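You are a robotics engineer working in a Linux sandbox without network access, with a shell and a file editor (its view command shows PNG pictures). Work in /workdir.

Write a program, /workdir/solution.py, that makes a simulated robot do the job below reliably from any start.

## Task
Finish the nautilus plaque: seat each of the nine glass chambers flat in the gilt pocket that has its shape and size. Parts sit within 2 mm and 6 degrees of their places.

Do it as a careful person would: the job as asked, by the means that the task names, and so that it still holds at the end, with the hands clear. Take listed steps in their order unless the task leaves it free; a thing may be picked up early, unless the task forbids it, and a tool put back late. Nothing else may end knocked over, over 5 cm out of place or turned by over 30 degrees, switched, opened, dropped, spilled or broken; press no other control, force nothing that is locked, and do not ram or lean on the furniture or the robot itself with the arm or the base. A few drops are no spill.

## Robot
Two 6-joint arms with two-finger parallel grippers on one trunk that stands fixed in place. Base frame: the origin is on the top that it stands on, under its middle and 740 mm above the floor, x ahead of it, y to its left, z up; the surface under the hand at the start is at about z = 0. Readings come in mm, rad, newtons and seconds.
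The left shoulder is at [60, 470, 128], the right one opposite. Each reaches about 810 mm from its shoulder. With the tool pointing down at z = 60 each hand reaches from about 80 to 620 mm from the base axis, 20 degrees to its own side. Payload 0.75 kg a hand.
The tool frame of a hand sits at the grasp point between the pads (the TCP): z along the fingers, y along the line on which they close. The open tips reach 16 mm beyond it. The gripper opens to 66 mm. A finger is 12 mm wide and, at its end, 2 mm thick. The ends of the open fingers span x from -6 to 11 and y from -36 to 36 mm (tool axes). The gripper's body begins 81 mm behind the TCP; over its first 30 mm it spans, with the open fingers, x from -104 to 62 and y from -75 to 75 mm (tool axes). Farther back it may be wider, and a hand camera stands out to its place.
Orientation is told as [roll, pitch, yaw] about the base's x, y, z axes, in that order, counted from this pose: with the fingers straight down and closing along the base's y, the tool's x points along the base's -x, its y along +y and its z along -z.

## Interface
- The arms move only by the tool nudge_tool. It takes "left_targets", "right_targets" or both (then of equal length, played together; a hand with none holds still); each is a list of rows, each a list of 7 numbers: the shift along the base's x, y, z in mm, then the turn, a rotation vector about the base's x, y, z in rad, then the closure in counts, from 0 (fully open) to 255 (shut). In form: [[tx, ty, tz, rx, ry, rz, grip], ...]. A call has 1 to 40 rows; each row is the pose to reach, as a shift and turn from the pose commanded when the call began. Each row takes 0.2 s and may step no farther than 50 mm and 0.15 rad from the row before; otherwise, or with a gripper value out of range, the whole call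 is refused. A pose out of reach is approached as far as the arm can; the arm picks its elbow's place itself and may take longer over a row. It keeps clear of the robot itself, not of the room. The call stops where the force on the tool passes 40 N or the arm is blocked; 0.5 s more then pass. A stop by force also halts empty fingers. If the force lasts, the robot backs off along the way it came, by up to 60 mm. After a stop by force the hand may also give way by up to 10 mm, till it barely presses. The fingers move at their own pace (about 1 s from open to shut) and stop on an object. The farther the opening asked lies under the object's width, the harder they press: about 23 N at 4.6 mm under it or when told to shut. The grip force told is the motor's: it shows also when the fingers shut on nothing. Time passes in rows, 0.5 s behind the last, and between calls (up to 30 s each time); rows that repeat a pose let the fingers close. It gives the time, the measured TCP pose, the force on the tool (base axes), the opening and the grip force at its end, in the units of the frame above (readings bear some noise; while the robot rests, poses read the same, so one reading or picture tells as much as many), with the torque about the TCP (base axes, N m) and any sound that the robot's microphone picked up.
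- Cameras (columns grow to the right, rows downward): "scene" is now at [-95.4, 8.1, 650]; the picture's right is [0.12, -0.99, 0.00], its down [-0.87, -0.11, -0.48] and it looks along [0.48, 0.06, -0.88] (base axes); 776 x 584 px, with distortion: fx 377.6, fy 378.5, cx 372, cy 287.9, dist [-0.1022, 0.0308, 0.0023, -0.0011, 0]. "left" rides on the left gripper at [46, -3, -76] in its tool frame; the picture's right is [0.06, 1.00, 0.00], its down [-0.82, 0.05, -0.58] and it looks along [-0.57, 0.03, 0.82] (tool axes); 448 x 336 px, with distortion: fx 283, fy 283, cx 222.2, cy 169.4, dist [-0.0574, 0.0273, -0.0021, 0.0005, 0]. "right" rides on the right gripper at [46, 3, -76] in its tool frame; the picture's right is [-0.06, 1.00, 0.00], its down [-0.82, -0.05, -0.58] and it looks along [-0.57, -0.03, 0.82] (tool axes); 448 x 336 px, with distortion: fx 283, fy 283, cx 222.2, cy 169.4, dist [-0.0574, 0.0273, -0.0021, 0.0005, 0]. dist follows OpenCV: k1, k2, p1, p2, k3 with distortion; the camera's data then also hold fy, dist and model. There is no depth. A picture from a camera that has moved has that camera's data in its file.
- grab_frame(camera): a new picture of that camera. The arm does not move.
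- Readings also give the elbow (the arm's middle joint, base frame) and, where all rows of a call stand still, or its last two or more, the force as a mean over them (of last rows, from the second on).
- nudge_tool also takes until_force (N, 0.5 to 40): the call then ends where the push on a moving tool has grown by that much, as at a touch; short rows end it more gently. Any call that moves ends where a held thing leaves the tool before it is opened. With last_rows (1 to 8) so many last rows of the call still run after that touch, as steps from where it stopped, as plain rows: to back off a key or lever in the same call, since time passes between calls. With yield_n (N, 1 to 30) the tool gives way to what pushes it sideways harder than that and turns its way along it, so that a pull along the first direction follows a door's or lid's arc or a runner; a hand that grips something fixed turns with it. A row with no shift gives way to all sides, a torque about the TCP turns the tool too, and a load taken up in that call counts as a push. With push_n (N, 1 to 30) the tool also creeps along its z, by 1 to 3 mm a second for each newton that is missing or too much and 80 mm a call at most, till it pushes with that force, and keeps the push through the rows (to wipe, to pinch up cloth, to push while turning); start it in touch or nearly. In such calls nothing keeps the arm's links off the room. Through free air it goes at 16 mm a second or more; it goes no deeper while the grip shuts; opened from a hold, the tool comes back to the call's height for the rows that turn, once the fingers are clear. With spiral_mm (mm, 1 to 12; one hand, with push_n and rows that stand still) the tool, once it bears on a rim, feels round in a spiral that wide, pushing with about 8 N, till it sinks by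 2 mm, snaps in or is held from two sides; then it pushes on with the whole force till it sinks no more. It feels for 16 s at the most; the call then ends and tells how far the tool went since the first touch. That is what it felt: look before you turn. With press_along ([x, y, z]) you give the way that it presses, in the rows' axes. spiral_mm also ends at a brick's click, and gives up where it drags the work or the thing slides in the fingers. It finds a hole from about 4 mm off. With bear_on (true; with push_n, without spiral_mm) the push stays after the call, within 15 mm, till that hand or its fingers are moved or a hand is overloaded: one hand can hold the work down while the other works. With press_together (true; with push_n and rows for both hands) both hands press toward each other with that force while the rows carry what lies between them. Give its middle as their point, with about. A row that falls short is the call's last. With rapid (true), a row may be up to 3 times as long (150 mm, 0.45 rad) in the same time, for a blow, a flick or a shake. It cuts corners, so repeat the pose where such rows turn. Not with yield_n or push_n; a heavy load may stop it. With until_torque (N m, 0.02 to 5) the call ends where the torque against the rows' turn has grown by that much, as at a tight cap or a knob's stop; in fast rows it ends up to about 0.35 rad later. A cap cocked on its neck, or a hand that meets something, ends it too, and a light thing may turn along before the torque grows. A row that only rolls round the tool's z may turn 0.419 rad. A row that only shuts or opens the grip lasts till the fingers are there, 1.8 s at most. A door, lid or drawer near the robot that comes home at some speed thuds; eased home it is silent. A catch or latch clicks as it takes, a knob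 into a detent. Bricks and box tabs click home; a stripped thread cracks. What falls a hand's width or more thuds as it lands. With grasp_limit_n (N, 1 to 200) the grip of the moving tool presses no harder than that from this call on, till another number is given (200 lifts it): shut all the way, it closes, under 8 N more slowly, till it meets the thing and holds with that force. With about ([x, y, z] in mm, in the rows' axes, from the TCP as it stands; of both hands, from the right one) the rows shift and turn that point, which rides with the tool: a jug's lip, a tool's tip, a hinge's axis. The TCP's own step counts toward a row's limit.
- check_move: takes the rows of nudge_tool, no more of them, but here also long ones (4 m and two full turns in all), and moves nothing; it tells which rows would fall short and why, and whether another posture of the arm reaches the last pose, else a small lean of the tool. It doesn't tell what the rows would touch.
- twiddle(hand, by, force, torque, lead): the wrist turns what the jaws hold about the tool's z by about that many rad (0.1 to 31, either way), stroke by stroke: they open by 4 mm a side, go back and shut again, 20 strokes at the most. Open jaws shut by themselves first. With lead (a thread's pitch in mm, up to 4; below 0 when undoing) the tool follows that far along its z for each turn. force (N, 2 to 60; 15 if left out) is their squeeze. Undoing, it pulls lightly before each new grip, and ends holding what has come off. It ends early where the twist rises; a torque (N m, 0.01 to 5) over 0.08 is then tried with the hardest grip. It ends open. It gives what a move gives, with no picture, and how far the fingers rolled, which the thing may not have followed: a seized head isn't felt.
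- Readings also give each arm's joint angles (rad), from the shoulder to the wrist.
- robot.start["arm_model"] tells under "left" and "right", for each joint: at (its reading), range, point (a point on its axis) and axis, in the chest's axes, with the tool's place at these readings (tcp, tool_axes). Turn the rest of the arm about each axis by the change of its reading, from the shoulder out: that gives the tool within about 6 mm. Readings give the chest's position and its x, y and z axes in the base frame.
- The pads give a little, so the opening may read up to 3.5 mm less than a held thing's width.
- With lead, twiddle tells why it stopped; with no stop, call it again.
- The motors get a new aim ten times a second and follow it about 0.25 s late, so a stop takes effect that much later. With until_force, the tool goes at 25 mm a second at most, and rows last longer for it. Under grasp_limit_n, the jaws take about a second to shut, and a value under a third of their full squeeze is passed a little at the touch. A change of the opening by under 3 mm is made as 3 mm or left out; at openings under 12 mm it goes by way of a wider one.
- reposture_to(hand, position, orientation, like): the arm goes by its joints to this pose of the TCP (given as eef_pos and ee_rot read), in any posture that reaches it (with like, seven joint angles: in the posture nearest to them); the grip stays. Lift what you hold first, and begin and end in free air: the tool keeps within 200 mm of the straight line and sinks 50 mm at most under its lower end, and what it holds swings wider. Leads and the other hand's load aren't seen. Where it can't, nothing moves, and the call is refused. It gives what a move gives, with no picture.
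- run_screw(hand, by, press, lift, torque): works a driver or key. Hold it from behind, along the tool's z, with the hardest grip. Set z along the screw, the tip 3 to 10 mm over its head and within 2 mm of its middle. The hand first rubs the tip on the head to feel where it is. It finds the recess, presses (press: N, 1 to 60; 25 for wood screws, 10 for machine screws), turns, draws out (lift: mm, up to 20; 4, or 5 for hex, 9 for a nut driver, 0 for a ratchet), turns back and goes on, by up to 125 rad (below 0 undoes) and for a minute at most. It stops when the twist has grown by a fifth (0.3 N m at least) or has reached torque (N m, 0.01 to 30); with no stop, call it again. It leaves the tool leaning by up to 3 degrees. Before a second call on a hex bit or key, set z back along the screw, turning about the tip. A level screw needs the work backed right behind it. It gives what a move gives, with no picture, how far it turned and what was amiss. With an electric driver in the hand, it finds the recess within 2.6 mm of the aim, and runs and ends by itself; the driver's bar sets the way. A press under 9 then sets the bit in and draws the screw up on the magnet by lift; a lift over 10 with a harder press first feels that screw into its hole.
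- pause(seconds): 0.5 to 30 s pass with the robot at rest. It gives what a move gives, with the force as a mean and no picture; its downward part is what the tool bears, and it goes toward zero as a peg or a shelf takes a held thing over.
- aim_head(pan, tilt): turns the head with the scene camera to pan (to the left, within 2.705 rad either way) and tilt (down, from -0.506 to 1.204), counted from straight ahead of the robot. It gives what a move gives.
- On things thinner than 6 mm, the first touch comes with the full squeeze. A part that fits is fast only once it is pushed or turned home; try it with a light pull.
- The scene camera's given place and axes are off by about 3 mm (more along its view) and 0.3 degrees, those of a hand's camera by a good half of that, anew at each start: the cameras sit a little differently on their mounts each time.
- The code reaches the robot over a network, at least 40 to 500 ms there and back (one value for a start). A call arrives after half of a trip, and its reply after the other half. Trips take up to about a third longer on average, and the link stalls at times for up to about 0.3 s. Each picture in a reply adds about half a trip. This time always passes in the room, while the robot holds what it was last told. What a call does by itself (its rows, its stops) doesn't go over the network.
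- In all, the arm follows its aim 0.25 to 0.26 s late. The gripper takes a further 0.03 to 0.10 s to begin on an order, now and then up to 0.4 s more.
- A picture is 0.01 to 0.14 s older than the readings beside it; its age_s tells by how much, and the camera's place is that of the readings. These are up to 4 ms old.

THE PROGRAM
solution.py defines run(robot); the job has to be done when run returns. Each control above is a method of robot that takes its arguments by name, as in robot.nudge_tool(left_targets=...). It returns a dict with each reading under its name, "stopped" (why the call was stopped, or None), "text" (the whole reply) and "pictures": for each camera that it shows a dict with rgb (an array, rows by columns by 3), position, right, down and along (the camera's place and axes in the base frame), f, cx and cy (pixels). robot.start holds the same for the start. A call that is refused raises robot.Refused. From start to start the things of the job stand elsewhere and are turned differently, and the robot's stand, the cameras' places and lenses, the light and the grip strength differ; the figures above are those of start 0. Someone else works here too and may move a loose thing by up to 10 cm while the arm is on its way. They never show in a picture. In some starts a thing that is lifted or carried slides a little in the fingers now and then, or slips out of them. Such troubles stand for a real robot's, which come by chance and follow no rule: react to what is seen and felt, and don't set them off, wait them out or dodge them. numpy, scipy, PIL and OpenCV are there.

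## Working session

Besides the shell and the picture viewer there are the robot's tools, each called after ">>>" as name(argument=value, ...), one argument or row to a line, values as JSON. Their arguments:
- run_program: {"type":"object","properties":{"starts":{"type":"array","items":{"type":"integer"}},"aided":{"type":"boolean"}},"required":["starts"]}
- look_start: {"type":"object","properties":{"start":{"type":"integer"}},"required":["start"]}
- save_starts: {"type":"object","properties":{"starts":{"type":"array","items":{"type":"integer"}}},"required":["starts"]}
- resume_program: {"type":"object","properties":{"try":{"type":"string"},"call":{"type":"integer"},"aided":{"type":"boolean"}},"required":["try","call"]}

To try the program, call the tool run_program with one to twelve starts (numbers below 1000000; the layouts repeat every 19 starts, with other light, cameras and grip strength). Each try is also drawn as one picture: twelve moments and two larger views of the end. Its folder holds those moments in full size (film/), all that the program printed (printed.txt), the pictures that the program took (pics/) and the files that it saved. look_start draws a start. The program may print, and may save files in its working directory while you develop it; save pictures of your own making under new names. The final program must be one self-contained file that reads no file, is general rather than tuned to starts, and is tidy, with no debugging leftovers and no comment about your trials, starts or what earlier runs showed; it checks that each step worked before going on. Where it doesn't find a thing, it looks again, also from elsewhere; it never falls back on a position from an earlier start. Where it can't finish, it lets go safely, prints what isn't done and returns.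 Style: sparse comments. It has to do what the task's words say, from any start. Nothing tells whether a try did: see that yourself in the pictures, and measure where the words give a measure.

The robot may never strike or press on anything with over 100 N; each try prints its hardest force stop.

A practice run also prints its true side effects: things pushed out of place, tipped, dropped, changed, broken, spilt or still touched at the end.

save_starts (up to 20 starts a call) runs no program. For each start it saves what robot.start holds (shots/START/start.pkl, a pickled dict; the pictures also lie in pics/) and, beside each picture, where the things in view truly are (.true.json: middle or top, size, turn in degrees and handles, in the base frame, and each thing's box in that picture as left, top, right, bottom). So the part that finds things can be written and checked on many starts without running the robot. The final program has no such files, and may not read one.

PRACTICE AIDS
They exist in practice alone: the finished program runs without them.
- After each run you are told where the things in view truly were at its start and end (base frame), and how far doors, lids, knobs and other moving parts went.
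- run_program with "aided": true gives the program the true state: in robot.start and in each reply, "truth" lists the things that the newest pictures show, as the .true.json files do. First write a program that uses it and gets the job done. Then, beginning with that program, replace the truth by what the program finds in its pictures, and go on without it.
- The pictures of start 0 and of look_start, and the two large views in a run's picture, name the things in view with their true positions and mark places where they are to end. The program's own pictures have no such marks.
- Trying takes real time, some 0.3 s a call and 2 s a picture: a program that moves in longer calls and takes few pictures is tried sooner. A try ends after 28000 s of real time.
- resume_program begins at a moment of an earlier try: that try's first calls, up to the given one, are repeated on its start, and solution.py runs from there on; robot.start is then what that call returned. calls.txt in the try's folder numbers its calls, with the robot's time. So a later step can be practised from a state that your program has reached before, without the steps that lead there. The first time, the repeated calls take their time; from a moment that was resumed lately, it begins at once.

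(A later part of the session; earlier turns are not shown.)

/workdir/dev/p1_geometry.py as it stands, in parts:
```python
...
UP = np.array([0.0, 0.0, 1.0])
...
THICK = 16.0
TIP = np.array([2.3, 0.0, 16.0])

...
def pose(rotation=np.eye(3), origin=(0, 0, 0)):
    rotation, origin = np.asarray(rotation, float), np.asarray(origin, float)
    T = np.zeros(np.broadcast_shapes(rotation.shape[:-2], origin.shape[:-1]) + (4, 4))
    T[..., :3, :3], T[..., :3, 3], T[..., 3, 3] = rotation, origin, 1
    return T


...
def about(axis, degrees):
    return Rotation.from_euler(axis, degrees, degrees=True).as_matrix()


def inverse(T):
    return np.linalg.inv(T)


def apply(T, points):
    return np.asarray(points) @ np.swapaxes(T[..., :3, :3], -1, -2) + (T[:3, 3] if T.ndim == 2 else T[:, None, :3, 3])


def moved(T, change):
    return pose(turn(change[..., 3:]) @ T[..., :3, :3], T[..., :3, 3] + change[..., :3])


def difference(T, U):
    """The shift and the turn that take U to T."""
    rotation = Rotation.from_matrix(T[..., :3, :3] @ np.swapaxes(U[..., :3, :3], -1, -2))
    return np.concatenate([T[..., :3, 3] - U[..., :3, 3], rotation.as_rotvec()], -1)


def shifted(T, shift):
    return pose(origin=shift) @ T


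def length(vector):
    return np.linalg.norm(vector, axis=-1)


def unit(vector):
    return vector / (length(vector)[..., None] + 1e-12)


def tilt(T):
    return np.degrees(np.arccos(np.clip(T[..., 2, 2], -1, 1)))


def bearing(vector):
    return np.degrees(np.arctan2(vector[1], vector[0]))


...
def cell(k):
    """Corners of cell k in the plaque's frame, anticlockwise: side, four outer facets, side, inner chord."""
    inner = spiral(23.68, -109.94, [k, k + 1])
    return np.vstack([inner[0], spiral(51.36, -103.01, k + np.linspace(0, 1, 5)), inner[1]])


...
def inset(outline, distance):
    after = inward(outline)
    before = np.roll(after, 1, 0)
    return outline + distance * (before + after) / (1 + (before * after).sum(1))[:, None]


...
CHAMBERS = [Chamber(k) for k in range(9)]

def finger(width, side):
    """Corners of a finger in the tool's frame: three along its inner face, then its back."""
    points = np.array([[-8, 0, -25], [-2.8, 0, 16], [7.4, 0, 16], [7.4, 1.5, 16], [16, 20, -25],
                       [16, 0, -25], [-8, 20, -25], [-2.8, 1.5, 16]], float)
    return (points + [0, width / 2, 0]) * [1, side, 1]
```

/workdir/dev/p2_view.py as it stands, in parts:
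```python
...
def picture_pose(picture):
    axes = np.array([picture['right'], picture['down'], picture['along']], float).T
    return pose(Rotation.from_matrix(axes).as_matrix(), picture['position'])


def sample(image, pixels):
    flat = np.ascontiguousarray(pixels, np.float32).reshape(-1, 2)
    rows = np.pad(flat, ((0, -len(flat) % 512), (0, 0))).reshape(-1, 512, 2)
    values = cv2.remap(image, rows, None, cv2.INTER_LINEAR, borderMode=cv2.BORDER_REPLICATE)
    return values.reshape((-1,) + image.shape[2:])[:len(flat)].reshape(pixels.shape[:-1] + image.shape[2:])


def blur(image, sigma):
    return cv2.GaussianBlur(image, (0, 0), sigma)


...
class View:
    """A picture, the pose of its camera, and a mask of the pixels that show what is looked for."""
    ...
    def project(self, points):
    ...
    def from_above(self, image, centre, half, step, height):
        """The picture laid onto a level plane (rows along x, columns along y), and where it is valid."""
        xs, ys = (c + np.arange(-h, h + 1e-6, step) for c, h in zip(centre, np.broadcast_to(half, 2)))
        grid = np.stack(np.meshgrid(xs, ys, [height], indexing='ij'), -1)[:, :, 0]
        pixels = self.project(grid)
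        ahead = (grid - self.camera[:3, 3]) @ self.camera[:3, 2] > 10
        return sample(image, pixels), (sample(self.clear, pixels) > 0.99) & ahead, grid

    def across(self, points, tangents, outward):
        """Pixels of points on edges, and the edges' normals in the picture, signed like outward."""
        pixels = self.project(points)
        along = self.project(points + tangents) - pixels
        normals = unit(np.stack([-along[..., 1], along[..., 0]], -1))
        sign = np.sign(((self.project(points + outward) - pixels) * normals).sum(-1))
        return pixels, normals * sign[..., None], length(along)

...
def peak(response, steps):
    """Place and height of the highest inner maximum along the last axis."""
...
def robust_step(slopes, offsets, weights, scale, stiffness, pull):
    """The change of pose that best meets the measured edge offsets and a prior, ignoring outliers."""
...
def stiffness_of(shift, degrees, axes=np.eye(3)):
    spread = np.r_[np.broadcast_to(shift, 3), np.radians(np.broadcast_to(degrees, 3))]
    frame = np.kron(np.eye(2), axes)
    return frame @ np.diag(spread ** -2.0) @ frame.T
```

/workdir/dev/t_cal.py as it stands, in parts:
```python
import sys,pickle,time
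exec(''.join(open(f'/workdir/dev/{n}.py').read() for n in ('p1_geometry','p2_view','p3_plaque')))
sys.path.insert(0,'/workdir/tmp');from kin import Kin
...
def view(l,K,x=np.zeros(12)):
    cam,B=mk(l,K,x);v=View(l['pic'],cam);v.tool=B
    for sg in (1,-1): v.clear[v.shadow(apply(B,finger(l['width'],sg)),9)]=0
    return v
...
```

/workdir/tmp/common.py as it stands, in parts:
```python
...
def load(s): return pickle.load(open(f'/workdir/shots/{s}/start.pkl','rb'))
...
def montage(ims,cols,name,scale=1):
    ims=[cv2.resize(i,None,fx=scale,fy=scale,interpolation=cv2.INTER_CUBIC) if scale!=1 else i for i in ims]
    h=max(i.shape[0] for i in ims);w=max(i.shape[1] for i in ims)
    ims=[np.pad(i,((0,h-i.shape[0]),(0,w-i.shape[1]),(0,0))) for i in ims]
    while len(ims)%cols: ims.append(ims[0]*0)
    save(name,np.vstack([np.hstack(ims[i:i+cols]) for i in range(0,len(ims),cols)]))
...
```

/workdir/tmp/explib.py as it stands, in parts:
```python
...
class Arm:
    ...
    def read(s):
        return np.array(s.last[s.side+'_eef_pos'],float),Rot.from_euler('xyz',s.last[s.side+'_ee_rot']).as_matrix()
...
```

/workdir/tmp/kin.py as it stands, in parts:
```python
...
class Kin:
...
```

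```bash
cd /workdir/dev && cat > t_fing.py <<'E'
from t_cal import *
cal=pickle.load(open('cal.pkl','rb'))
def build(x,w,sg):
    A=np.array([x[0],0,x[1]]);B=np.array([x[2],0,x[3]]);C=np.array([x[4],0,-25]);D=np.array([x[5],x[6],-25]);A2=A+[0,x[7],0]
    f=lambda p:(p+[0,w/2+x[8],0])*[1,sg,1]
    return [(f(A),f(B)),(f(B),f(C)),(f(A2),f(D))]
x0=np.array([7.4,16,-2.8,16,-8,16,20,1.,0.])
V=[]
for s in S:
    st,L=pickle.load(open(f'/workdir/runs/009_start{s}/log.pkl','rb'))
    for side in ('left','right'):
        K=Kin(st,side);ls=[l for l in L[1:] if l['side']==side]
        v=view(ls[0],K,cal[s,side]);v.camera=inverse(v.tool)@v.camera
        g=blur(np.mean([l['pic']['rgb'][...,0] for l in ls],0).astype(np.float32),.5);V.append((v,ls[0]['width'],g))
y=np.r_[x0,np.zeros(3*len(V))]
def pts(y,i,w):
    out=[]
    for sg in (1,-1):
        for e,(a,b) in enumerate(build(y,w,sg)):
            for u in np.linspace(.2,.8,5) if e==0 else np.linspace(.06,.6,10):
                out.append((a+(b-a)*u+y[9+3*i:12+3*i],unit(b-a),[0,-sg,0] if e<2 else [1,0,0]))
    return [np.array(c,float) for c in zip(*out)]
for rng in (12,8,5,3,2,2):
    obs=[]
    for i,(v,w,g) in enumerate(V):
        P,T,N=pts(y,i,w);uv,n,_=v.across(P,T,N);s=np.arange(-rng-1,rng+1.01,.5);pr=sample(g,uv[:,None]+n[:,None]*s[:,None])
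        o,h=peak(pr[:,2:]-pr[:,:-2],s[1:-1]);obs.append((uv+n*o[:,None],n,(h>10)&(uv>2).all(1)&(uv<[445,333]).all(1)))
    def F(y):
        return np.r_[np.concatenate([((V[i][0].project(pts(y,i,V[i][1])[0])-q)*n).sum(1)*ok for i,(q,n,ok) in enumerate(obs)]),(y[:9]-x0)*.05,(y[9:].reshape(-1,3)*[.3,.3,.05]).ravel(),y[8]*3]
    r=least_squares(F,y,loss='soft_l1',f_scale=.5,max_nfev=8);y=r.x
print(np.median(abs(r.fun)),y[:9]);print(y[9:].reshape(-1,3).T);print(r.fun[:50*24].reshape(24,50).mean(0))
E
time python t_fing.py
```

```text
0.1903016174563557 [ 7.63 15.76 -1.17 15.82 -7.97 16.12 23.2   6.24  0.01]
[[-0.28 -0.1  -1.14 -0.09  1.07  0.2   0.17  0.12  0.66  0.35 -1.43 -0.33 -0.35  0.31  1.24  0.06 -0.03 -0.25  0.38 -0.25 -0.27 -0.48 -0.14  0.54]
 [ 0.4   0.26  0.2   0.32 -0.86 -0.17 -1.12  0.65 -1.27  0.87 -0.02 -0.02 -1.23  0.27 -0.84  0.25  0.89  0.66 -1.13  0.33  0.73 -0.3  -0.75 -0.09]
 [-0.75  0.88 -0.59 -0.29  0.24  1.09 -1.49  1.28 -0.96  1.31 -1.57  0.79 -0.28 -0.28 -0.16 -1.26 -0.22  0.12 -1.53 -0.4   0.6   1.43 -1.06  3.58]]
[-0.02  0.01 -0.   -0.02 -0.01 -0.01 -0.03 -0.01 -0.   -0.02  0.02  0.07  0.03  0.03  0.01  0.02  0.07  0.03 -0.    0.03  0.03  0.02 -0.02 -0.    0.06 -0.06 -0.04  0.   -0.06 -0.04 -0.02 -0.02  0.01
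  0.04  0.02  0.03 -0.    0.    0.01  0.01 -0.01 -0.02 -0.03 -0.05 -0.03  0.01 -0.04 -0.05  0.03 -0.01]
real	0m26.958s
user	0m29.378s
sys	0m0.180s
```

```bash
cd /workdir/dev && sed -i 's/y\[8\]\*3\]/y[8]*3,(y[7]-.6)*30]/; s/^x0=.*/x0=np.array([9,16,-1.2,16,-8,17,19,.6,0.])/; s/(12,8,5,3,2,2)/(12,6,3,2)/' t_fing.py && cat >> t_fing.py <<'E'
sys.path.insert(0,'/workdir/tmp');from common import montage
ims=[]
for i in (0,1,23):
    v,w,g=V[i];im=cv2.resize(np.dstack([g]*3).clip(0,255).astype(np.uint8),None,fx=4,fy=4,interpolation=cv2.INTER_CUBIC)
    for sg in (1,-1):
        for a,b in build(y,w,sg):
            for p in v.project(a+(b-a)*np.linspace(0,1,25)[:,None]+y[9+3*i:12+3*i]): cv2.circle(im,tuple(np.round(p*4+1.5).astype(int).tolist()),2,(255,0,0),-1)
    ims.append(im[340:640,200:1600])
montage(ims,1,'m1.png')
E
python t_fing.py
```

```text
0.19559860461728015 [ 9.09 15.69 -1.16 15.67 -7.94 15.37 25.99  0.6   0.  ]
[[-0.25 -0.13 -1.14 -0.06  1.05  0.2   0.16  0.12  0.66  0.31 -1.45 -0.37 -0.39  0.26  1.16  0.11 -0.05 -0.23  0.42 -0.21 -0.26 -0.48 -0.14  0.55]
 [ 0.4   0.27  0.18  0.34 -0.87 -0.16 -1.12  0.66 -1.27  0.88 -0.03 -0.01 -1.25  0.29 -0.85  0.25  0.89  0.65 -1.13  0.34  0.73 -0.29 -0.76 -0.1 ]
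 [-0.64  1.02 -0.42 -0.16  0.26  1.22 -1.47  1.33 -0.85  1.46 -1.52  0.81 -0.21 -0.2  -0.11 -1.11 -0.15  0.17 -1.25 -0.26  0.7   1.51 -1.    3.58]]
[ 0.07 -0.   -0.02 -0.01 -0.02 -0.01 -0.04 -0.    0.01 -0.05  0.    0.06  0.06  0.02 -0.01  0.07 -0.02  0.05  0.03  0.07 -0.    0.03  0.    0.06  0.07 -0.06 -0.05 -0.   -0.03 -0.09 -0.01 -0.03  0.01
  0.02  0.02  0.05 -0.01 -0.01  0.01  0.01 -0.04 -0.02  0.   -0.07  0.   -0.03 -0.08 -0.07  0.01 -0.01]
```

View /workdir/dev/m1.png

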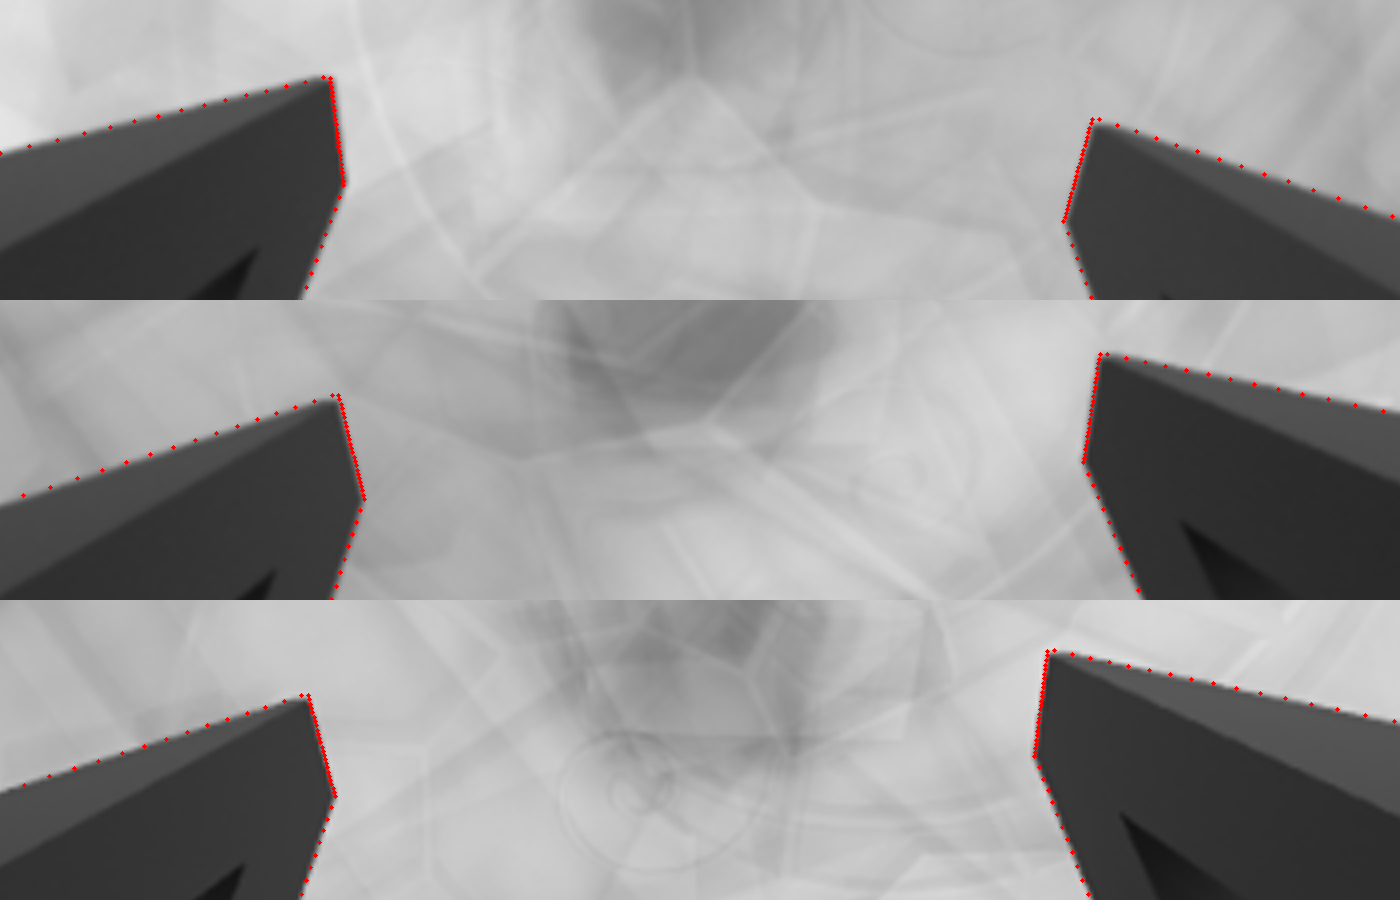

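```bash
cd /workdir/dev && python - <<'E'
import re
s=open('p1_geometry.py').read()
s=s.replace("TIP = np.array([2.3, 0.0, 16.0])","TIP = np.array([4.0, 0.0, 15.7])")
s=s[:s.index('def finger')]+'''def finger(width, side):
    """Corners of a finger in the tool's frame; the first five run along its outline as the hand's camera sees it."""
    points = np.array([[-8, 0, -25], [-1.2, 0, 15.7], [9.1, 0, 15.7], [9.1, 0.6, 15.7], [17.1, 19, -25],
                       [17.1, 0, -25], [-8, 19, -25], [-1.2, 0.6, 15.7]])
    return (points + [0, width / 2, 0]) * [1, side, 1]


'''
open('p1_geometry.py','w').write(s)
E
cat > t_col.py <<'E'
from t_cal import *
cal=pickle.load(open('cal.pkl','rb'))
SIZES=[(26,27),(29,37),(32,36),(41,33),(48,34),(38,43),(44,58),(50,52),(66,52)]
def tr(l,k):
    for t in l['truth']:
        if t['name'].endswith('chamber') and tuple(int(v) for v in t['size'][:2])==SIZES[k]: return t
def chroma(c): c=np.log(c+12);return np.stack([c[...,0]-c[...,1],c[...,2]-c[...,1],c[...,1]],-1)
if __name__=='__main__':
  rel={k:[] for k in range(9)};ab={k:[] for k in range(11)};sc={k:[] for k in range(9)};sa={k:[] for k in range(9)}
  for s in S:
    st,L=pickle.load(open(f'/workdir/runs/009_start{s}/log.pkl','rb'))
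    v=View(L[0]['pic'],picture_pose(L[0]['pic']))
    o,ok,_=v.from_above(v.rgb,(248,0),(220,400),3,0.);ref=np.median(chroma(o[ok]),0)
    for k in range(9):
        t=tr(L[0],k);c=chroma(sample(blur(v.rgb,1),v.project(np.array([t['centre']])+[0,0,5])))[0];sc[k].append(c-ref);sa[k].append(c)
    line=f'{s} scene {ref}'
    for side in ('left','right'):
        K=Kin(st,side);fl=[];tb=[]
        for l in L[1:]:
            if l['side']!=side or l['tag']['k']!=-1: continue
            v=view(l,K,cal[s,side]);P=np.array([{25:(248,-55),35:(198,-5),37:(198,-5)}.get(s,(248,-5))+(0,)],float)
            uv=v.project(np.array([c.seat[:3,3]-8*UP for c in CHAMBERS])+P);ok=sample(v.clear,uv)>.9;fl.append(np.median(chroma(sample(blur(v.rgb,1.5),uv))[ok],0))
        ref=np.mean(fl,0);line+=f' floor {ref} +-{np.ptp(fl,axis=0)}'
        for l in L[1:]:
            k=l['tag']['k']
            if l['side']!=side or k<0: continue
            v=view(l,K,cal[s,side]);t=tr(l,k)
            if t is None: continue
            uv=v.project(np.array(t['centre'])+[0,0,6]+np.random.randn(50,3)*[2.5,2.5,0]);c=np.median(chroma(sample(v.rgb,uv)),0);rel[k].append(c-ref);ab[k].append(c)
    print(line)
  for k in range(9): print(k,'hand rel',np.median(rel[k],0),np.std(rel[k],0),'abs',np.median(ab[k],0),np.std(ab[k],0),'scene rel',np.median(sc[k],0),np.std(sc[k],0),'abs',np.median(sa[k],0),np.std(sa[k],0))
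E
python t_col.py
```

```text
19 scene [ 0.29 -0.4   5.1 ] floor [ 0.07 -0.08  5.31] +-[0.01 0.01 0.11] floor [ 0.07 -0.11  5.27] +-[0.01 0.01 0.14]
20 scene [ 0.32 -0.4   4.94] floor [ 0.05 -0.1   5.37] +-[0.01 0.   0.08] floor [ 0.05 -0.11  5.32] +-[0.   0.02 0.27]
21 scene [ 0.24 -0.36  4.98] floor [ 0.   -0.06  5.22] +-[0.   0.01 0.08] floor [ 0.02 -0.1   5.29] +-[0.   0.01 0.11]
23 scene [ 0.27 -0.39  5.12] floor [ 0.03 -0.09  5.47] +-[0.02 0.02 0.15] floor [ 0.05 -0.08  5.42] +-[0.02 0.02 0.24]
24 scene [ 0.21 -0.38  5.17] floor [ 0.02 -0.1   5.4 ] +-[0.01 0.01 0.08] floor [ 0.04 -0.11  5.51] +-[0.07 0.08 0.18]
25 scene [ 0.23 -0.33  4.96] floor [-0.04 -0.02  5.33] +-[0.   0.   0.05] floor [-0.01 -0.03  5.31] +-[0.   0.01 0.05]
29 scene [ 0.23 -0.34  5.01] floor [-0.01 -0.03  5.23] +-[0.   0.01 0.2 ] floor [-0.   -0.03  5.41] +-[0.   0.01 0.12]
31 scene [ 0.26 -0.38  5.19] floor [ 0.03 -0.09  5.43] +-[0.01 0.02 0.18] floor [ 0.02 -0.06  5.54] +-[0.04 0.05 0.12]
32 scene [ 0.27 -0.34  4.99] floor [ 0.03 -0.06  5.35] +-[0.   0.   0.05] floor [ 0.05 -0.07  5.21] +-[0.   0.01 0.35]
34 scene [ 0.26 -0.4   5.08] floor [ 0.02 -0.1   5.09] +-[0.   0.   0.07] floor [ 0.05 -0.11  5.48] +-[0.01 0.01 0.02]
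35 scene [ 0.22 -0.39  5.25] floor [ 0.03 -0.13  5.5 ] +-[0.   0.01 0.06] floor [ 0.03 -0.11  5.47] +-[0.01 0.02 0.13]
37 scene [ 0.18 -0.26  5.2 ] floor [ 0.   -0.03  5.52] +-[0.   0.01 0.12] floor [ 0.01 -0.04  5.48] +-[0.   0.   0.07]
0 hand rel [-0.84  0.03 -0.5 ] [0.1  0.01 0.13] abs [-0.83 -0.06  4.81] [0.11 0.04 0.21] scene rel [-0.94  0.31 -0.27] [0.14 0.02 0.07] abs [-0.69 -0.07  4.81] [0.14 0.04 0.16]
1 hand rel [-0.88  0.02 -0.32] [0.08 0.02 0.14] abs [-0.85 -0.08  5.04] [0.07 0.03 0.16] scene rel [-1.14  0.3  -0.14] [0.08 0.02 0.07] abs [-0.84 -0.07  4.91] [0.1  0.04 0.13]
2 hand rel [-0.89  0.03 -0.05] [0.15 0.01 0.08] abs [-0.86 -0.05  5.3 ] [0.15 0.03 0.15] scene rel [-1.02  0.32  0.16] [0.09 0.01 0.04] abs [-0.79 -0.06  5.21] [0.09 0.03 0.12]
3 hand rel [-0.69  0.26 -0.06] [0.14 0.07 0.13] abs [-0.65  0.16  5.27] [0.15 0.08 0.19] scene rel [-0.9   0.55  0.1 ] [0.11 0.05 0.08] abs [-0.62  0.16  5.17] [0.1  0.03 0.17]
4 hand rel [-0.41  0.17  0.06] [0.1  0.05 0.11] abs [-0.38  0.1   5.43] [0.1  0.05 0.15] scene rel [-0.61  0.47  0.3 ] [0.04 0.05 0.07] abs [-0.37  0.09  5.36] [0.04 0.04 0.14]
5 hand rel [-0.44 -0.13  0.05] [0.05 0.04 0.1 ] abs [-0.4  -0.19  5.46] [0.06 0.04 0.12] scene rel [-0.68  0.15  0.29] [0.03 0.02 0.07] abs [-0.42 -0.23  5.36] [0.04 0.03 0.11]
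6 hand rel [-0.21 -0.12  0.09] [0.05 0.05 0.07] abs [-0.18 -0.19  5.47] [0.06 0.06 0.11] scene rel [-0.43  0.15  0.36] [0.04 0.03 0.07] abs [-0.17 -0.22  5.4 ] [0.03 0.05 0.1 ]
7 hand rel [-0.05  0.05  0.12] [0.01 0.02 0.1 ] abs [-0.   -0.02  5.54] [0.02 0.03 0.07] scene rel [-0.27  0.31  0.34] [0.02 0.02 0.08] abs [-0.01 -0.06  5.46] [0.03 0.03 0.08]
8 hand rel [ 0.25 -0.52 -0.25] [0.03 0.05 0.1 ] abs [ 0.27 -0.61  5.11] [0.05 0.07 0.16] scene rel [ 0.02 -0.22 -0.  ] [0.02 0.06 0.09] abs [ 0.27 -0.58  5.  ] [0.05 0.08 0.16]
```

```bash
cd /workdir/dev && cat > p4_chambers.py <<'E'
# ---------------------------------------------------------------- the chambers

# log(red / green) and log(blue / green) in neutral light
HUES = np.array([(-0.80, -0.07), (-0.85, -0.07), (-0.83, -0.06), (-0.64, 0.16), (-0.38, 0.10),
                 (-0.41, -0.20), (-0.19, -0.20), (0.0, -0.03), (0.27, -0.60)])
WOOD = np.array([0.33, -0.47])
TEAL, WHITE, AMBER = (0, 1, 2), 7, 8


def chroma(view):
    return view.log[..., [0, 2]] - view.log[..., 1:2]


def off_hue(colours, hue, palest, deepest):
    amount = np.clip(colours @ hue / (hue @ hue), palest, deepest)
    return length(colours - amount[..., None] * hue)


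def colour_cast(view):
    """The tint of light and camera, judged by the wood in the picture."""
    colours = chroma(view)[::4, ::4][view.clear[::4, ::4] > 0]
    wood = colours[(off_hue(colours, WOOD, 0.4, 1.3) < 0.09)]
    side = unit(WOOD[::-1] * (1, -1))
    return side * np.median(wood @ side) if len(wood) > 300 else np.zeros(2)


def likeness(view, k):
    """How much each pixel looks like chamber k, from 0 to 1."""
    colours = blur(chroma(view), 0.7) - colour_cast(view)
    own = off_hue(colours, HUES[k], 0.7 if k == AMBER else 0.45, 1.6)
    wood = off_hue(colours, WOOD, 0.25, 1.6)
    like = np.clip(0.5 + (wood - own) / (0.07 if k == AMBER else 0.12), 0, 1) * np.clip(2 - own / 0.1, 0, 1)
    brightness = view.log[..., 1] - np.median(view.log[..., 1][view.clear > 0])
    return (like * np.clip((brightness + (0.3 if k == WHITE else 1.6)) / 0.3, 0, 1)).astype(np.float32)


def chamber_edges():
    """Points on a chamber's edges: the two corners, the fraction between them, the two faces, the share of the edge."""
    rows = []
    for e, count in enumerate((6, 2, 2, 2, 2, 6, 3)):
        following = (e + 1) % 7
        for u in (np.arange(count) + 0.7) / (count + 0.4):
            rows += [(e, following, u, e, 7, 1 / count), (e + 7, following + 7, u, e, 8, 1 / count)]
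        rows += [(e, e + 7, u, (e - 1) % 7, e, 1 / 3) for u in (0.25, 0.5, 0.75)]
    return [np.array(column) for column in zip(*rows)]


CHAMBER_EDGES = chamber_edges()
CORNERS = np.array([chamber.corners for chamber in CHAMBERS])
NORMALS = np.array([chamber.normals for chamber in CHAMBERS])


def measure_chambers(view, layers, kinds, poses, reach):
    """Seeks the edges of posed chambers within reach pixels. layers holds log colour, likeness and the mask."""
    first, second, fraction, face_a, face_b, share = CHAMBER_EDGES
    corners = apply(poses, CORNERS[kinds])
    faces = NORMALS[kinds] @ np.swapaxes(poses[:, :3, :3], 1, 2)
    edges = corners[:, second] - corners[:, first]
    points = corners[:, first] + edges * fraction[:, None]
    sight = view.camera[:3, 3] - points
    a, b = (faces[:, face_a] * unit(sight)).sum(-1), (faces[:, face_b] * unit(sight)).sum(-1)
    rim = a * b < 0
    sharp = (faces[:, face_a] * faces[:, face_b]).sum(-1) < 0.9
    crease = sharp & (np.minimum(a, b) * THICK * view.focal[0] / length(sight) > max(reach, 3))
    pixels, across, scale = view.across(points, unit(edges), faces[:, face_a] + faces[:, face_b])

    step = max(0.5, reach / 7)
    gap = 2 if step < 0.8 else 1
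    steps = step * np.arange(-int(reach / step) - 1 - 2 * gap, int(reach / step) + 2 + 2 * gap)
    used = rim | crease
    lines = pixels[used][:, None] + across[used][:, None] * steps[:, None]
    colour, like, clear = (sample(layer, lines) for layer in layers)
    contrast = length(colour[:, 3 * gap:-gap] - colour[:, gap:-3 * gap])
    inside, outside = like[:, :-4 * gap], like[:, 4 * gap:]
    fitting = np.where(rim[used][:, None], np.maximum(inside - outside, 0.25 * inside), 0.6 * np.maximum(inside, outside))
    clear = np.minimum(clear[:, gap:-3 * gap], clear[:, 3 * gap:-gap])
    response = contrast / (contrast + 0.12) * (0.15 + 0.85 * fitting) * clear
    offsets, strength, span = np.zeros((3,) + used.shape)
    offsets[used], strength[used] = peak(response, steps[2 * gap:-2 * gap])
    span[used] = clear[:, clear.shape[1] // 2] > 0.9
    span *= scale * length(edges) * share * np.where(rim, 1, 0.5)
    return view.slopes(points, across, poses[:, None, :3, 3]), offsets, strength, span


def fit_chambers(views, kinds, poses, schedule, stiffness, anchored=False):
    """Refines many guesses at once. schedule lists (reach in pixels, guesses kept). Gives kinds, poses, scores, best first."""
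    kinds, priors = np.asarray(kinds), poses
    layers = [(view.log, likeness(view, kinds[0]), view.clear) for view in views]
    for reach, keep in schedule:
        measured = [measure_chambers(view, layer, kinds, poses, reach) for view, layer in zip(views, layers)]
        slopes, offsets, strength, span = (np.concatenate(column, 1) for column in zip(*measured))
        pull = difference(priors, poses) if anchored else np.zeros((len(poses), 6))
        change = robust_step(slopes, offsets, np.minimum(strength / 0.4, 1) ** 2 * span / 12, 0.25 + reach / 6, stiffness, pull)
        miss = offsets - (slopes @ change[..., None])[..., 0]
        agreement = np.minimum(strength / 0.4, 1) * np.exp(-0.5 * (miss / (0.5 + reach / 8)) ** 2)
        scores = (agreement * span).sum(1) / (span.sum(1) + 20)
        order = np.argsort(-scores)[:keep]
        kinds, poses, priors, scores = kinds[order], moved(poses, change)[order], priors[order], scores[order]
    return kinds, poses, scores


def resting_guesses(kinds, spot):
    """Poses of chambers lying on each of their faces, turned all ways, with their middles at a spot."""
    all_kinds, poses = [], []
    for k in kinds:
        chamber = CHAMBERS[k]
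        for face in (7, 8, 0, 2, 5, 6):
            rest = Rotation.align_vectors([-UP], [chamber.normals[face]])[0].as_matrix()
            rotations = about('z', np.arange(0, 360, 15 if face == 7 else 20)[:, None]) @ rest
            poses.append(pose(rotations, spot - rotations @ chamber.middle))
            all_kinds += [k] * len(rotations)
    return np.array(all_kinds), np.concatenate(poses)


def colour_spots(views, k, centre, half, height, step=2.0):
    """Places that look like chamber k, as (strength, point), strongest first."""
    total = count = 0
    for view in views:
        like, valid, grid = view.from_above(likeness(view, k), centre, half, step, height)
        total, count = total + like * valid, count + valid
    like = (total / np.maximum(count, 1)).astype(np.float32)
    size = CHAMBERS[k].width / step
    response = blur(like, 0.28 * size) - 0.7 * blur(like, 0.9 * size)
    tops = (response == ndimage.maximum_filter(response, int(size))) & (response > 0.08)
    return sorted(zip(response[tops], grid[tops]), key=lambda spot: -spot[0])


def find_chamber(views, kinds, spot):
    kinds, poses = resting_guesses(kinds, spot)
    schedule = [(16, 500), (14, 500), (11, 300), (9, 150), (7, 80), (6, 60), (5, 40), (4, 30), (3, 20), (3, 20), (2, 20), (2, 20)]
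    return fit_chambers(views, kinds, poses, schedule, stiffness_of((4, 4, 1.5), (5, 5, 15)))


E
sed -i "s/('p1_geometry','p2_view','p3_plaque')/('p1_geometry','p2_view','p3_plaque','p4_chambers')/" t_cal.py
cat > t_fit.py <<'E'
from t_cal import *
cal=pickle.load(open('cal.pkl','rb'))
sys.path.insert(0,'/workdir/tmp');from common import montage
SIZES=[(26,27),(29,37),(32,36),(41,33),(48,34),(38,43),(44,58),(50,52),(66,52)]
def tr(T,k):
    for t in T:
        if t['name'].endswith('chamber') and tuple(int(v) for v in t['size'][:2])==SIZES[k]: return t
def overlay(v,k,T,z=2,half=70,like=False):
    im=v.rgb if not like else np.dstack([likeness(v,k)*255]*3)
    im=cv2.resize(im.astype(np.uint8),None,fx=z,fy=z,interpolation=cv2.INTER_CUBIC);uv=(v.project(apply(T,CHAMBERS[k].corners))+.5)*z-.5
    f=(inverse(T)@v.camera)[:3,3]@CHAMBERS[k].normals.T>CHAMBERS[k].depths
    for a,b,u,fa,fb,_ in zip(*CHAMBER_EDGES):
        if f[fa] or f[fb]: cv2.circle(im,tuple(np.round((uv[a]+(uv[b]-uv[a])*u)*8).astype(int).tolist()),10,(255,0,0),-1,cv2.LINE_AA,3)
    c=np.round(uv.mean(0)).astype(int);h=half*z;im=np.pad(im,((h,h),(h,h),(0,0)));c=np.clip(c,0,[447*z,335*z]);return im[c[1]:c[1]+2*h,c[0]:c[0]+2*h].copy()
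def truthpose(k,T):
    c=CHAMBERS[k];P=T@inverse(c.seat);o=inset(cell(k),2.52);return apply(P,[[*(o.min(0)+o.max(0))/2,FLOOR+8]])[0],bearing(P[:3,0])-90
if __name__=='__main__':
  rng=np.random.default_rng(0);bad=[];res=[]
  for s in S:
    st,L=pickle.load(open(f'/workdir/runs/009_start{s}/log.pkl','rb'))
    for k in range(9):
        ls=[l for l in L[1:] if l['tag']['k']==k];side=ls[0]['side'];K=Kin(st,side);vs=[view(l,K,cal[s,side]) for l in ls]
        t=tr(ls[0]['truth'],k)
        if t is None: print(s,k,'no truth');continue
        t0=time.time();sp=colour_spots(vs,k,np.array(t['centre'][:2])+rng.normal(0,4,2),50,16.)
        sp=[p for p in sp if length(p[1][:2]-t['centre'][:2])<30]
        if not sp: print(s,k,'no spot');continue
        ks,Ps,sc=find_chamber(vs,TEAL if k<3 else [k],sp[0][1]);T=Ps[0];c,yaw=truthpose(ks[0],T)
        d=difference(Ps,T);other=(ks!=ks[0])|(length(d[:,:3])>4)|(length(d[:,3:])>.25);sec=sc[other][0] if other.any() else 0
        e=np.r_[c-t['centre'],(yaw-t['yaw']+180)%360-180,tilt(T)-t['tilt']];low=apply(T,CHAMBERS[ks[0]].corners)[:,2].min()
        flag=ks[0]!=k or abs(e[3:]).max()>3 or sc[0]<.65 or sc[0]-sec<.1
        res.append(np.r_[e,sc[0],sec,low,t['tilt']])
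        if flag:
            print(s,k,ks[0],e,'tilt',t['tilt'],'sc %.2f %.2f low %.1f spot %.2f t %.1f'%(sc[0],sec,low,sp[0][0],time.time()-t0))
            bad+=[overlay(v,ks[0],T) for v in vs]+[overlay(vs[1],ks[0],T,like=True)]
  res=np.array(res);print(np.percentile(res,[2,25,50,75,98],axis=0))
  if bad: montage(bad[:36],6,'m1.png')
E
time python t_fit.py
```

```text
19 0 0 [ 1.82 -1.2  -6.2   0.48 13.32] tilt 0 sc 0.76 0.67 low -1.9 spot 0.70 t 0.4
19 2 2 [ 0.2   0.22 -1.79 -0.15  7.78] tilt 0 sc 0.65 0.62 low 3.6 spot 0.68 t 0.4
19 3 3 [ 1.46  0.98 -8.33 -3.77 14.27] tilt 0 sc 0.82 0.76 low -5.1 spot 0.71 t 0.2
19 5 5 [-0.14  0.23 -2.28  0.18  3.51] tilt 0 sc 0.65 0.41 low 4.3 spot 0.68 t 0.3
19 7 7 [ 0.68 -0.35 -5.51 -1.2   4.83] tilt 0 sc 0.79 0.54 low -0.2 spot 0.65 t 0.2
19 8 8 [ 1.51 -0.   -2.65  0.02  6.58] tilt 0 sc 0.79 0.53 low 1.9 spot 0.65 t 0.3
20 0 0 [ -0.99  -1.69  -1.5  -84.91  -2.69] tilt 90 sc 0.57 0.50 low -2.6 spot 0.65 t 0.4
20 1 1 [ 0.23  5.53 -5.8  -0.56 11.37] tilt 0 sc 0.84 0.73 low -0.9 spot 0.70 t 0.4
20 5 5 [ 2.93  6.44 -6.36 -1.17 18.7 ] tilt 0 sc 0.78 0.51 low -4.9 spot 0.68 t 0.2
20 7 7 [ 0.28  3.51 -2.41 -0.13  3.07] tilt 0 sc 0.66 0.55 low 4.1 spot 0.65 t 0.2
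20 8 8 [-1.12 -1.02 -1.79 -1.08  2.82] tilt 0 sc 0.59 0.40 low 4.7 spot 0.59 t 0.2
21 0 0 [ 1.07  0.79 -8.2  -1.61  4.78] tilt 0 sc 0.78 0.74 low -1.6 spot 0.71 t 0.4
21 1 0 [ 1.53  1.6   0.4  37.3  11.51] tilt 0 sc 0.76 0.60 low 6.9 spot 0.69 t 0.4
21 5 5 [-2.05  2.17 -4.38  3.92 -7.3 ] tilt 23 sc 0.62 0.48 low -2.5 spot 0.66 t 0.3
23 0 0 [-4.79  0.45 -4.73 -0.73  8.16] tilt 0 sc 0.70 0.54 low 1.0 spot 0.70 t 0.4
23 1 0 [-2.9  -1.69  3.97 37.36  0.44] tilt 0 sc 0.73 0.73 low 11.9 spot 0.71 t 0.4
23 2 2 [-5.25  0.01 -2.04 -1.36  2.59] tilt 0 sc 0.64 0.58 low 5.1 spot 0.72 t 0.5
23 5 5 [-0.16  2.38 -2.34 -0.21  6.04] tilt 0 sc 0.66 0.44 low 3.4 spot 0.69 t 0.3
23 7 7 [ 1.81  3.48 -2.1   0.52  4.8 ] tilt 0 sc 0.76 0.62 low 3.5 spot 0.67 t 0.3
24 0 0 [-9.51 -3.69 -4.82 52.73 86.08] tilt 0 sc 0.57 0.57 low -4.2 spot 0.67 t 0.4
24 1 1 [ 1.54  0.98 -8.57  0.03  4.77] tilt 0 sc 0.82 0.73 low -1.7 spot 0.70 t 0.4
24 2 2 [-7.46 -2.51 -1.91 -0.24  3.22] tilt 0 sc 0.75 0.70 low 5.2 spot 0.71 t 0.4
24 3 3 [ -0.18  -0.78  -3.2    4.9  -12.9 ] tilt 25 sc 0.64 0.58 low -5.1 spot 0.60 t 0.2
24 4 4 [-7.77 -1.5  -0.61 -3.17  0.52] tilt 20 sc 0.92 0.57 low -1.4 spot 0.64 t 0.2
24 5 5 [ 0.13 -0.47 -2.34 -0.15  4.75] tilt 0 sc 0.65 0.46 low 3.4 spot 0.63 t 0.2
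24 7 7 [ 2.8  -0.56 -7.72 -1.97  0.49] tilt 17 sc 0.61 0.51 low -10.1 spot 0.60 t 0.2
24 8 8 [-7.6  -0.97 -1.75  4.99  2.17] tilt 21 sc 0.73 0.60 low -3.9 spot 0.65 t 0.3
25 0 0 [-4.17 -3.66 -3.2  -0.74  5.98] tilt 0 sc 0.72 0.66 low 3.9 spot 0.63 t 0.4
25 1 1 [-5.12  3.3  -3.68 -3.19 20.68] tilt 0 sc 0.78 0.70 low -1.7 spot 0.71 t 0.4
25 2 2 [-4.57 -3.72 -0.57 -1.02  3.3 ] tilt 0 sc 0.72 0.55 low 6.2 spot 0.70 t 0.4
25 3 3 [-5.77  0.79 -1.76  0.12  7.1 ] tilt 0 sc 0.78 0.54 low 4.0 spot 0.71 t 0.2
25 4 4 [-4.44 -3.08 -0.36  0.15  0.44] tilt 0 sc 0.62 0.53 low 7.5 spot 0.72 t 0.2
25 8 8 [ -4.26  -2.97  -3.64   3.3  -11.79] tilt 26 sc 0.68 0.49 low -2.5 spot 0.60 t 0.2
29 0 0 [ 1.09  3.57 -3.66  0.84  1.36] tilt 0 sc 0.56 0.55 low 4.0 spot 0.68 t 0.4
29 1 1 [  1.71  -0.53  -8.19 -32.38  35.64] tilt 34 sc 0.60 0.59 low -14.5 spot 0.72 t 0.4
29 4 4 [ 1.28  3.63  1.16  0.85 10.41] tilt 0 sc 0.83 0.58 low 6.2 spot 0.72 t 0.3
29 6 6 [ 0.41  2.63 -2.84  1.52  3.57] tilt 14 sc 0.70 0.55 low -4.7 spot 0.70 t 0.3
29 7 7 [ 0.23 -0.36 -2.05 -0.61  6.76] tilt 0 sc 0.71 0.50 low 2.3 spot 0.67 t 0.2
31 0 0 [-1.26  1.29 -3.54 -0.18  9.3 ] tilt 0 sc 0.54 0.53 low 2.8 spot 0.66 t 0.4
31 1 0 [ 1.53  4.67  0.42 35.54 -2.74] tilt 23 sc 0.57 0.56 low -0.2 spot 0.70 t 0.4
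31 2 2 [ 0.17  1.86 -2.14  1.24  6.54] tilt 0 sc 0.70 0.65 low 4.4 spot 0.69 t 0.4
31 3 3 [-1.52  2.4  -0.7   9.45 -2.2 ] tilt 33 sc 0.57 0.57 low -2.6 spot 0.69 t 0.2
31 4 4 [-1.02  1.34 -2.47 -1.11  0.66] tilt 0 sc 0.84 0.74 low 5.4 spot 0.71 t 0.2
31 6 6 [-1.12  1.88 -1.87 -0.43 -3.03] tilt 16 sc 0.75 0.44 low -1.5 spot 0.68 t 0.2
31 7 7 [ 0.9   1.6  -0.84  0.86 10.59] tilt 0 sc 0.64 0.43 low 2.7 spot 0.67 t 0.3
31 8 8 [-0.77  0.92 -3.28  0.74  3.35] tilt 0 sc 0.78 0.50 low 2.5 spot 0.65 t 0.3
32 0 0 [ 0.61  0.34 -2.1  -1.03  9.06] tilt 0 sc 0.65 0.51 low 3.7 spot 0.70 t 0.4
32 1 0 [ 9.73 -1.03  1.17 38.28  8.44] tilt 0 sc 0.76 0.71 low 8.1 spot 0.69 t 0.4
32 2 2 [ 0.21 -1.14 -2.19 89.59 -0.26] tilt 90 sc 0.69 0.62 low -2.3 spot 0.60 t 0.4
32 3 3 [ 6.62  0.92 -0.76 -0.54  6.92] tilt 0 sc 0.82 0.61 low 5.0 spot 0.70 t 0.2
32 5 5 [6.65 1.22 0.93 0.43 7.51] tilt 0 sc 0.66 0.47 low 6.2 spot 0.70 t 0.2
32 7 7 [ 7.9   0.63 -1.72  0.41  1.59] tilt 0 sc 0.78 0.74 low 5.8 spot 0.65 t 0.2
32 8 8 [-0.43  2.24 -2.02 -0.23  7.17] tilt 0 sc 0.69 0.41 low 3.0 spot 0.55 t 0.2
34 0 0 [-0.55 -2.52 -3.61  3.19 13.64] tilt 0 sc 0.66 0.55 low -6.9 spot 0.66 t 0.4
34 1 0 [-3.41 -1.7   0.84 30.22 -0.23] tilt 24 sc 0.64 0.57 low 0.0 spot 0.72 t 0.4
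34 2 2 [-0.41 -1.49 -5.97  0.2   2.13] tilt 0 sc 0.39 0.38 low 1.5 spot 0.36 t 0.4
34 5 5 [-0.26  2.13 -1.23 -0.72  4.25] tilt 0 sc 0.75 0.49 low 6.1 spot 0.70 t 0.2
34 8 8 [-2.2   3.79 -0.5  -0.23  0.67] tilt 0 sc 0.62 0.42 low 7.2 spot 0.63 t 0.2
35 0 0 [ 1.19 -3.77 -4.41  1.61 14.67] tilt 0 sc 0.67 0.52 low 1.9 spot 0.67 t 0.4
35 1 1 [-3.4  -3.79 -3.31 -1.67  8.65] tilt 0 sc 0.68 0.67 low 2.0 spot 0.70 t 0.4
35 2 2 [ 1.8  -1.7  -1.28 -0.04  4.47] tilt 0 sc 0.73 0.64 low 5.7 spot 0.71 t 0.4
35 5 5 [-5.58 -3.33 -0.9  -0.05  3.68] tilt 0 sc 0.72 0.65 low 5.4 spot 0.66 t 0.2
35 6 6 [ 3.04 -2.68 -0.35 -0.09  4.84] tilt 0 sc 0.57 0.44 low 5.9 spot 0.66 t 0.2
35 8 8 [ 3.   -3.11 -0.53 -0.17  3.07] tilt 0 sc 0.65 0.37 low 5.9 spot 0.57 t 0.2
37 1 1 [-3.86 -2.02 -3.97 -0.33  4.76] tilt 0 sc 0.73 0.62 low 2.6 spot 0.70 t 0.4
37 2 1 [ 0.84 -3.11  1.69 28.73 -4.35] tilt 24 sc 0.65 0.62 low 1.2 spot 0.67 t 0.4
37 3 3 [ -4.11  -1.66   1.01   3.42 -22.77] tilt 29 sc 0.59 0.55 low 6.2 spot 0.70 t 0.2
37 5 5 [-5.86 -2.52 -3.34 -4.37 -7.22] tilt 22 sc 0.57 0.53 low -1.0 spot 0.71 t 0.2
37 7 7 [-6.39 -0.92 -4.55 -0.46 -3.48] tilt 13 sc 0.85 0.76 low -3.0 spot 0.67 t 0.2
37 8 8 [-0.84  0.12 -0.69 -1.07  0.99] tilt 0 sc 0.64 0.36 low 6.8 spot 0.60 t 0.2
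[[ -7.58  -3.79  -8.2   -4.28 -11.16   0.56   0.38  -6.72   0.  ]
 [ -3.4   -1.24  -3.64  -0.92   0.67   0.66   0.5   -1.49   0.  ]
 [ -0.41   0.17  -2.03  -0.21   2.59   0.73   0.56   3.36   0.  ]
 [  0.92   1.65  -1.1    0.53   5.13   0.79   0.62   5.7    3.  ]
 [  6.64   4.58   1.17  38.15  20.41   0.86   0.74   7.5   33.86]]
real	0m36.280s
user	0m36.487s
sys	0m0.832s
```

```bash
cd /workdir/dev && cat > t_ov.py <<'E'
from t_fit import *
ims=[]
for s,k in ((19,3),(19,5),(20,1),(35,6)):
    st,L=pickle.load(open(f'/workdir/runs/009_start{s}/log.pkl','rb'))
    ls=[l for l in L[1:] if l['tag']['k']==k];side=ls[0]['side'];K=Kin(st,side);vs=[view(l,K,cal[s,side]) for l in ls];t=tr(ls[0]['truth'],k)
    T=pose(about('z',t['yaw']+90))@CHAMBERS[k].seat;T=shifted(T,t['centre']-truthpose(k,T)[0])
    _,P,sc=fit_chambers(vs,[k],T[None],[(r,1) for r in (16,12,8,5,3,2,2)],stiffness_of((4,4,.01),(.01,.01,10)),True)
    print(sc,difference(P[0],T))
    ims+=[overlay(v,k,P[0],4,55) for v in vs]
montage(ims,4,'m1.png')
E
python t_ov.py
```

```text
[0.41] [-0.66 -1.16 -0.    0.   -0.   -0.02]
[0.36] [-0.19  0.23 -0.   -0.   -0.    0.01]
[0.4] [-1.2   2.94 -0.   -0.   -0.   -0.03]
[0.46] [ 2.81 -2.7  -0.   -0.   -0.   -0.01]
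```

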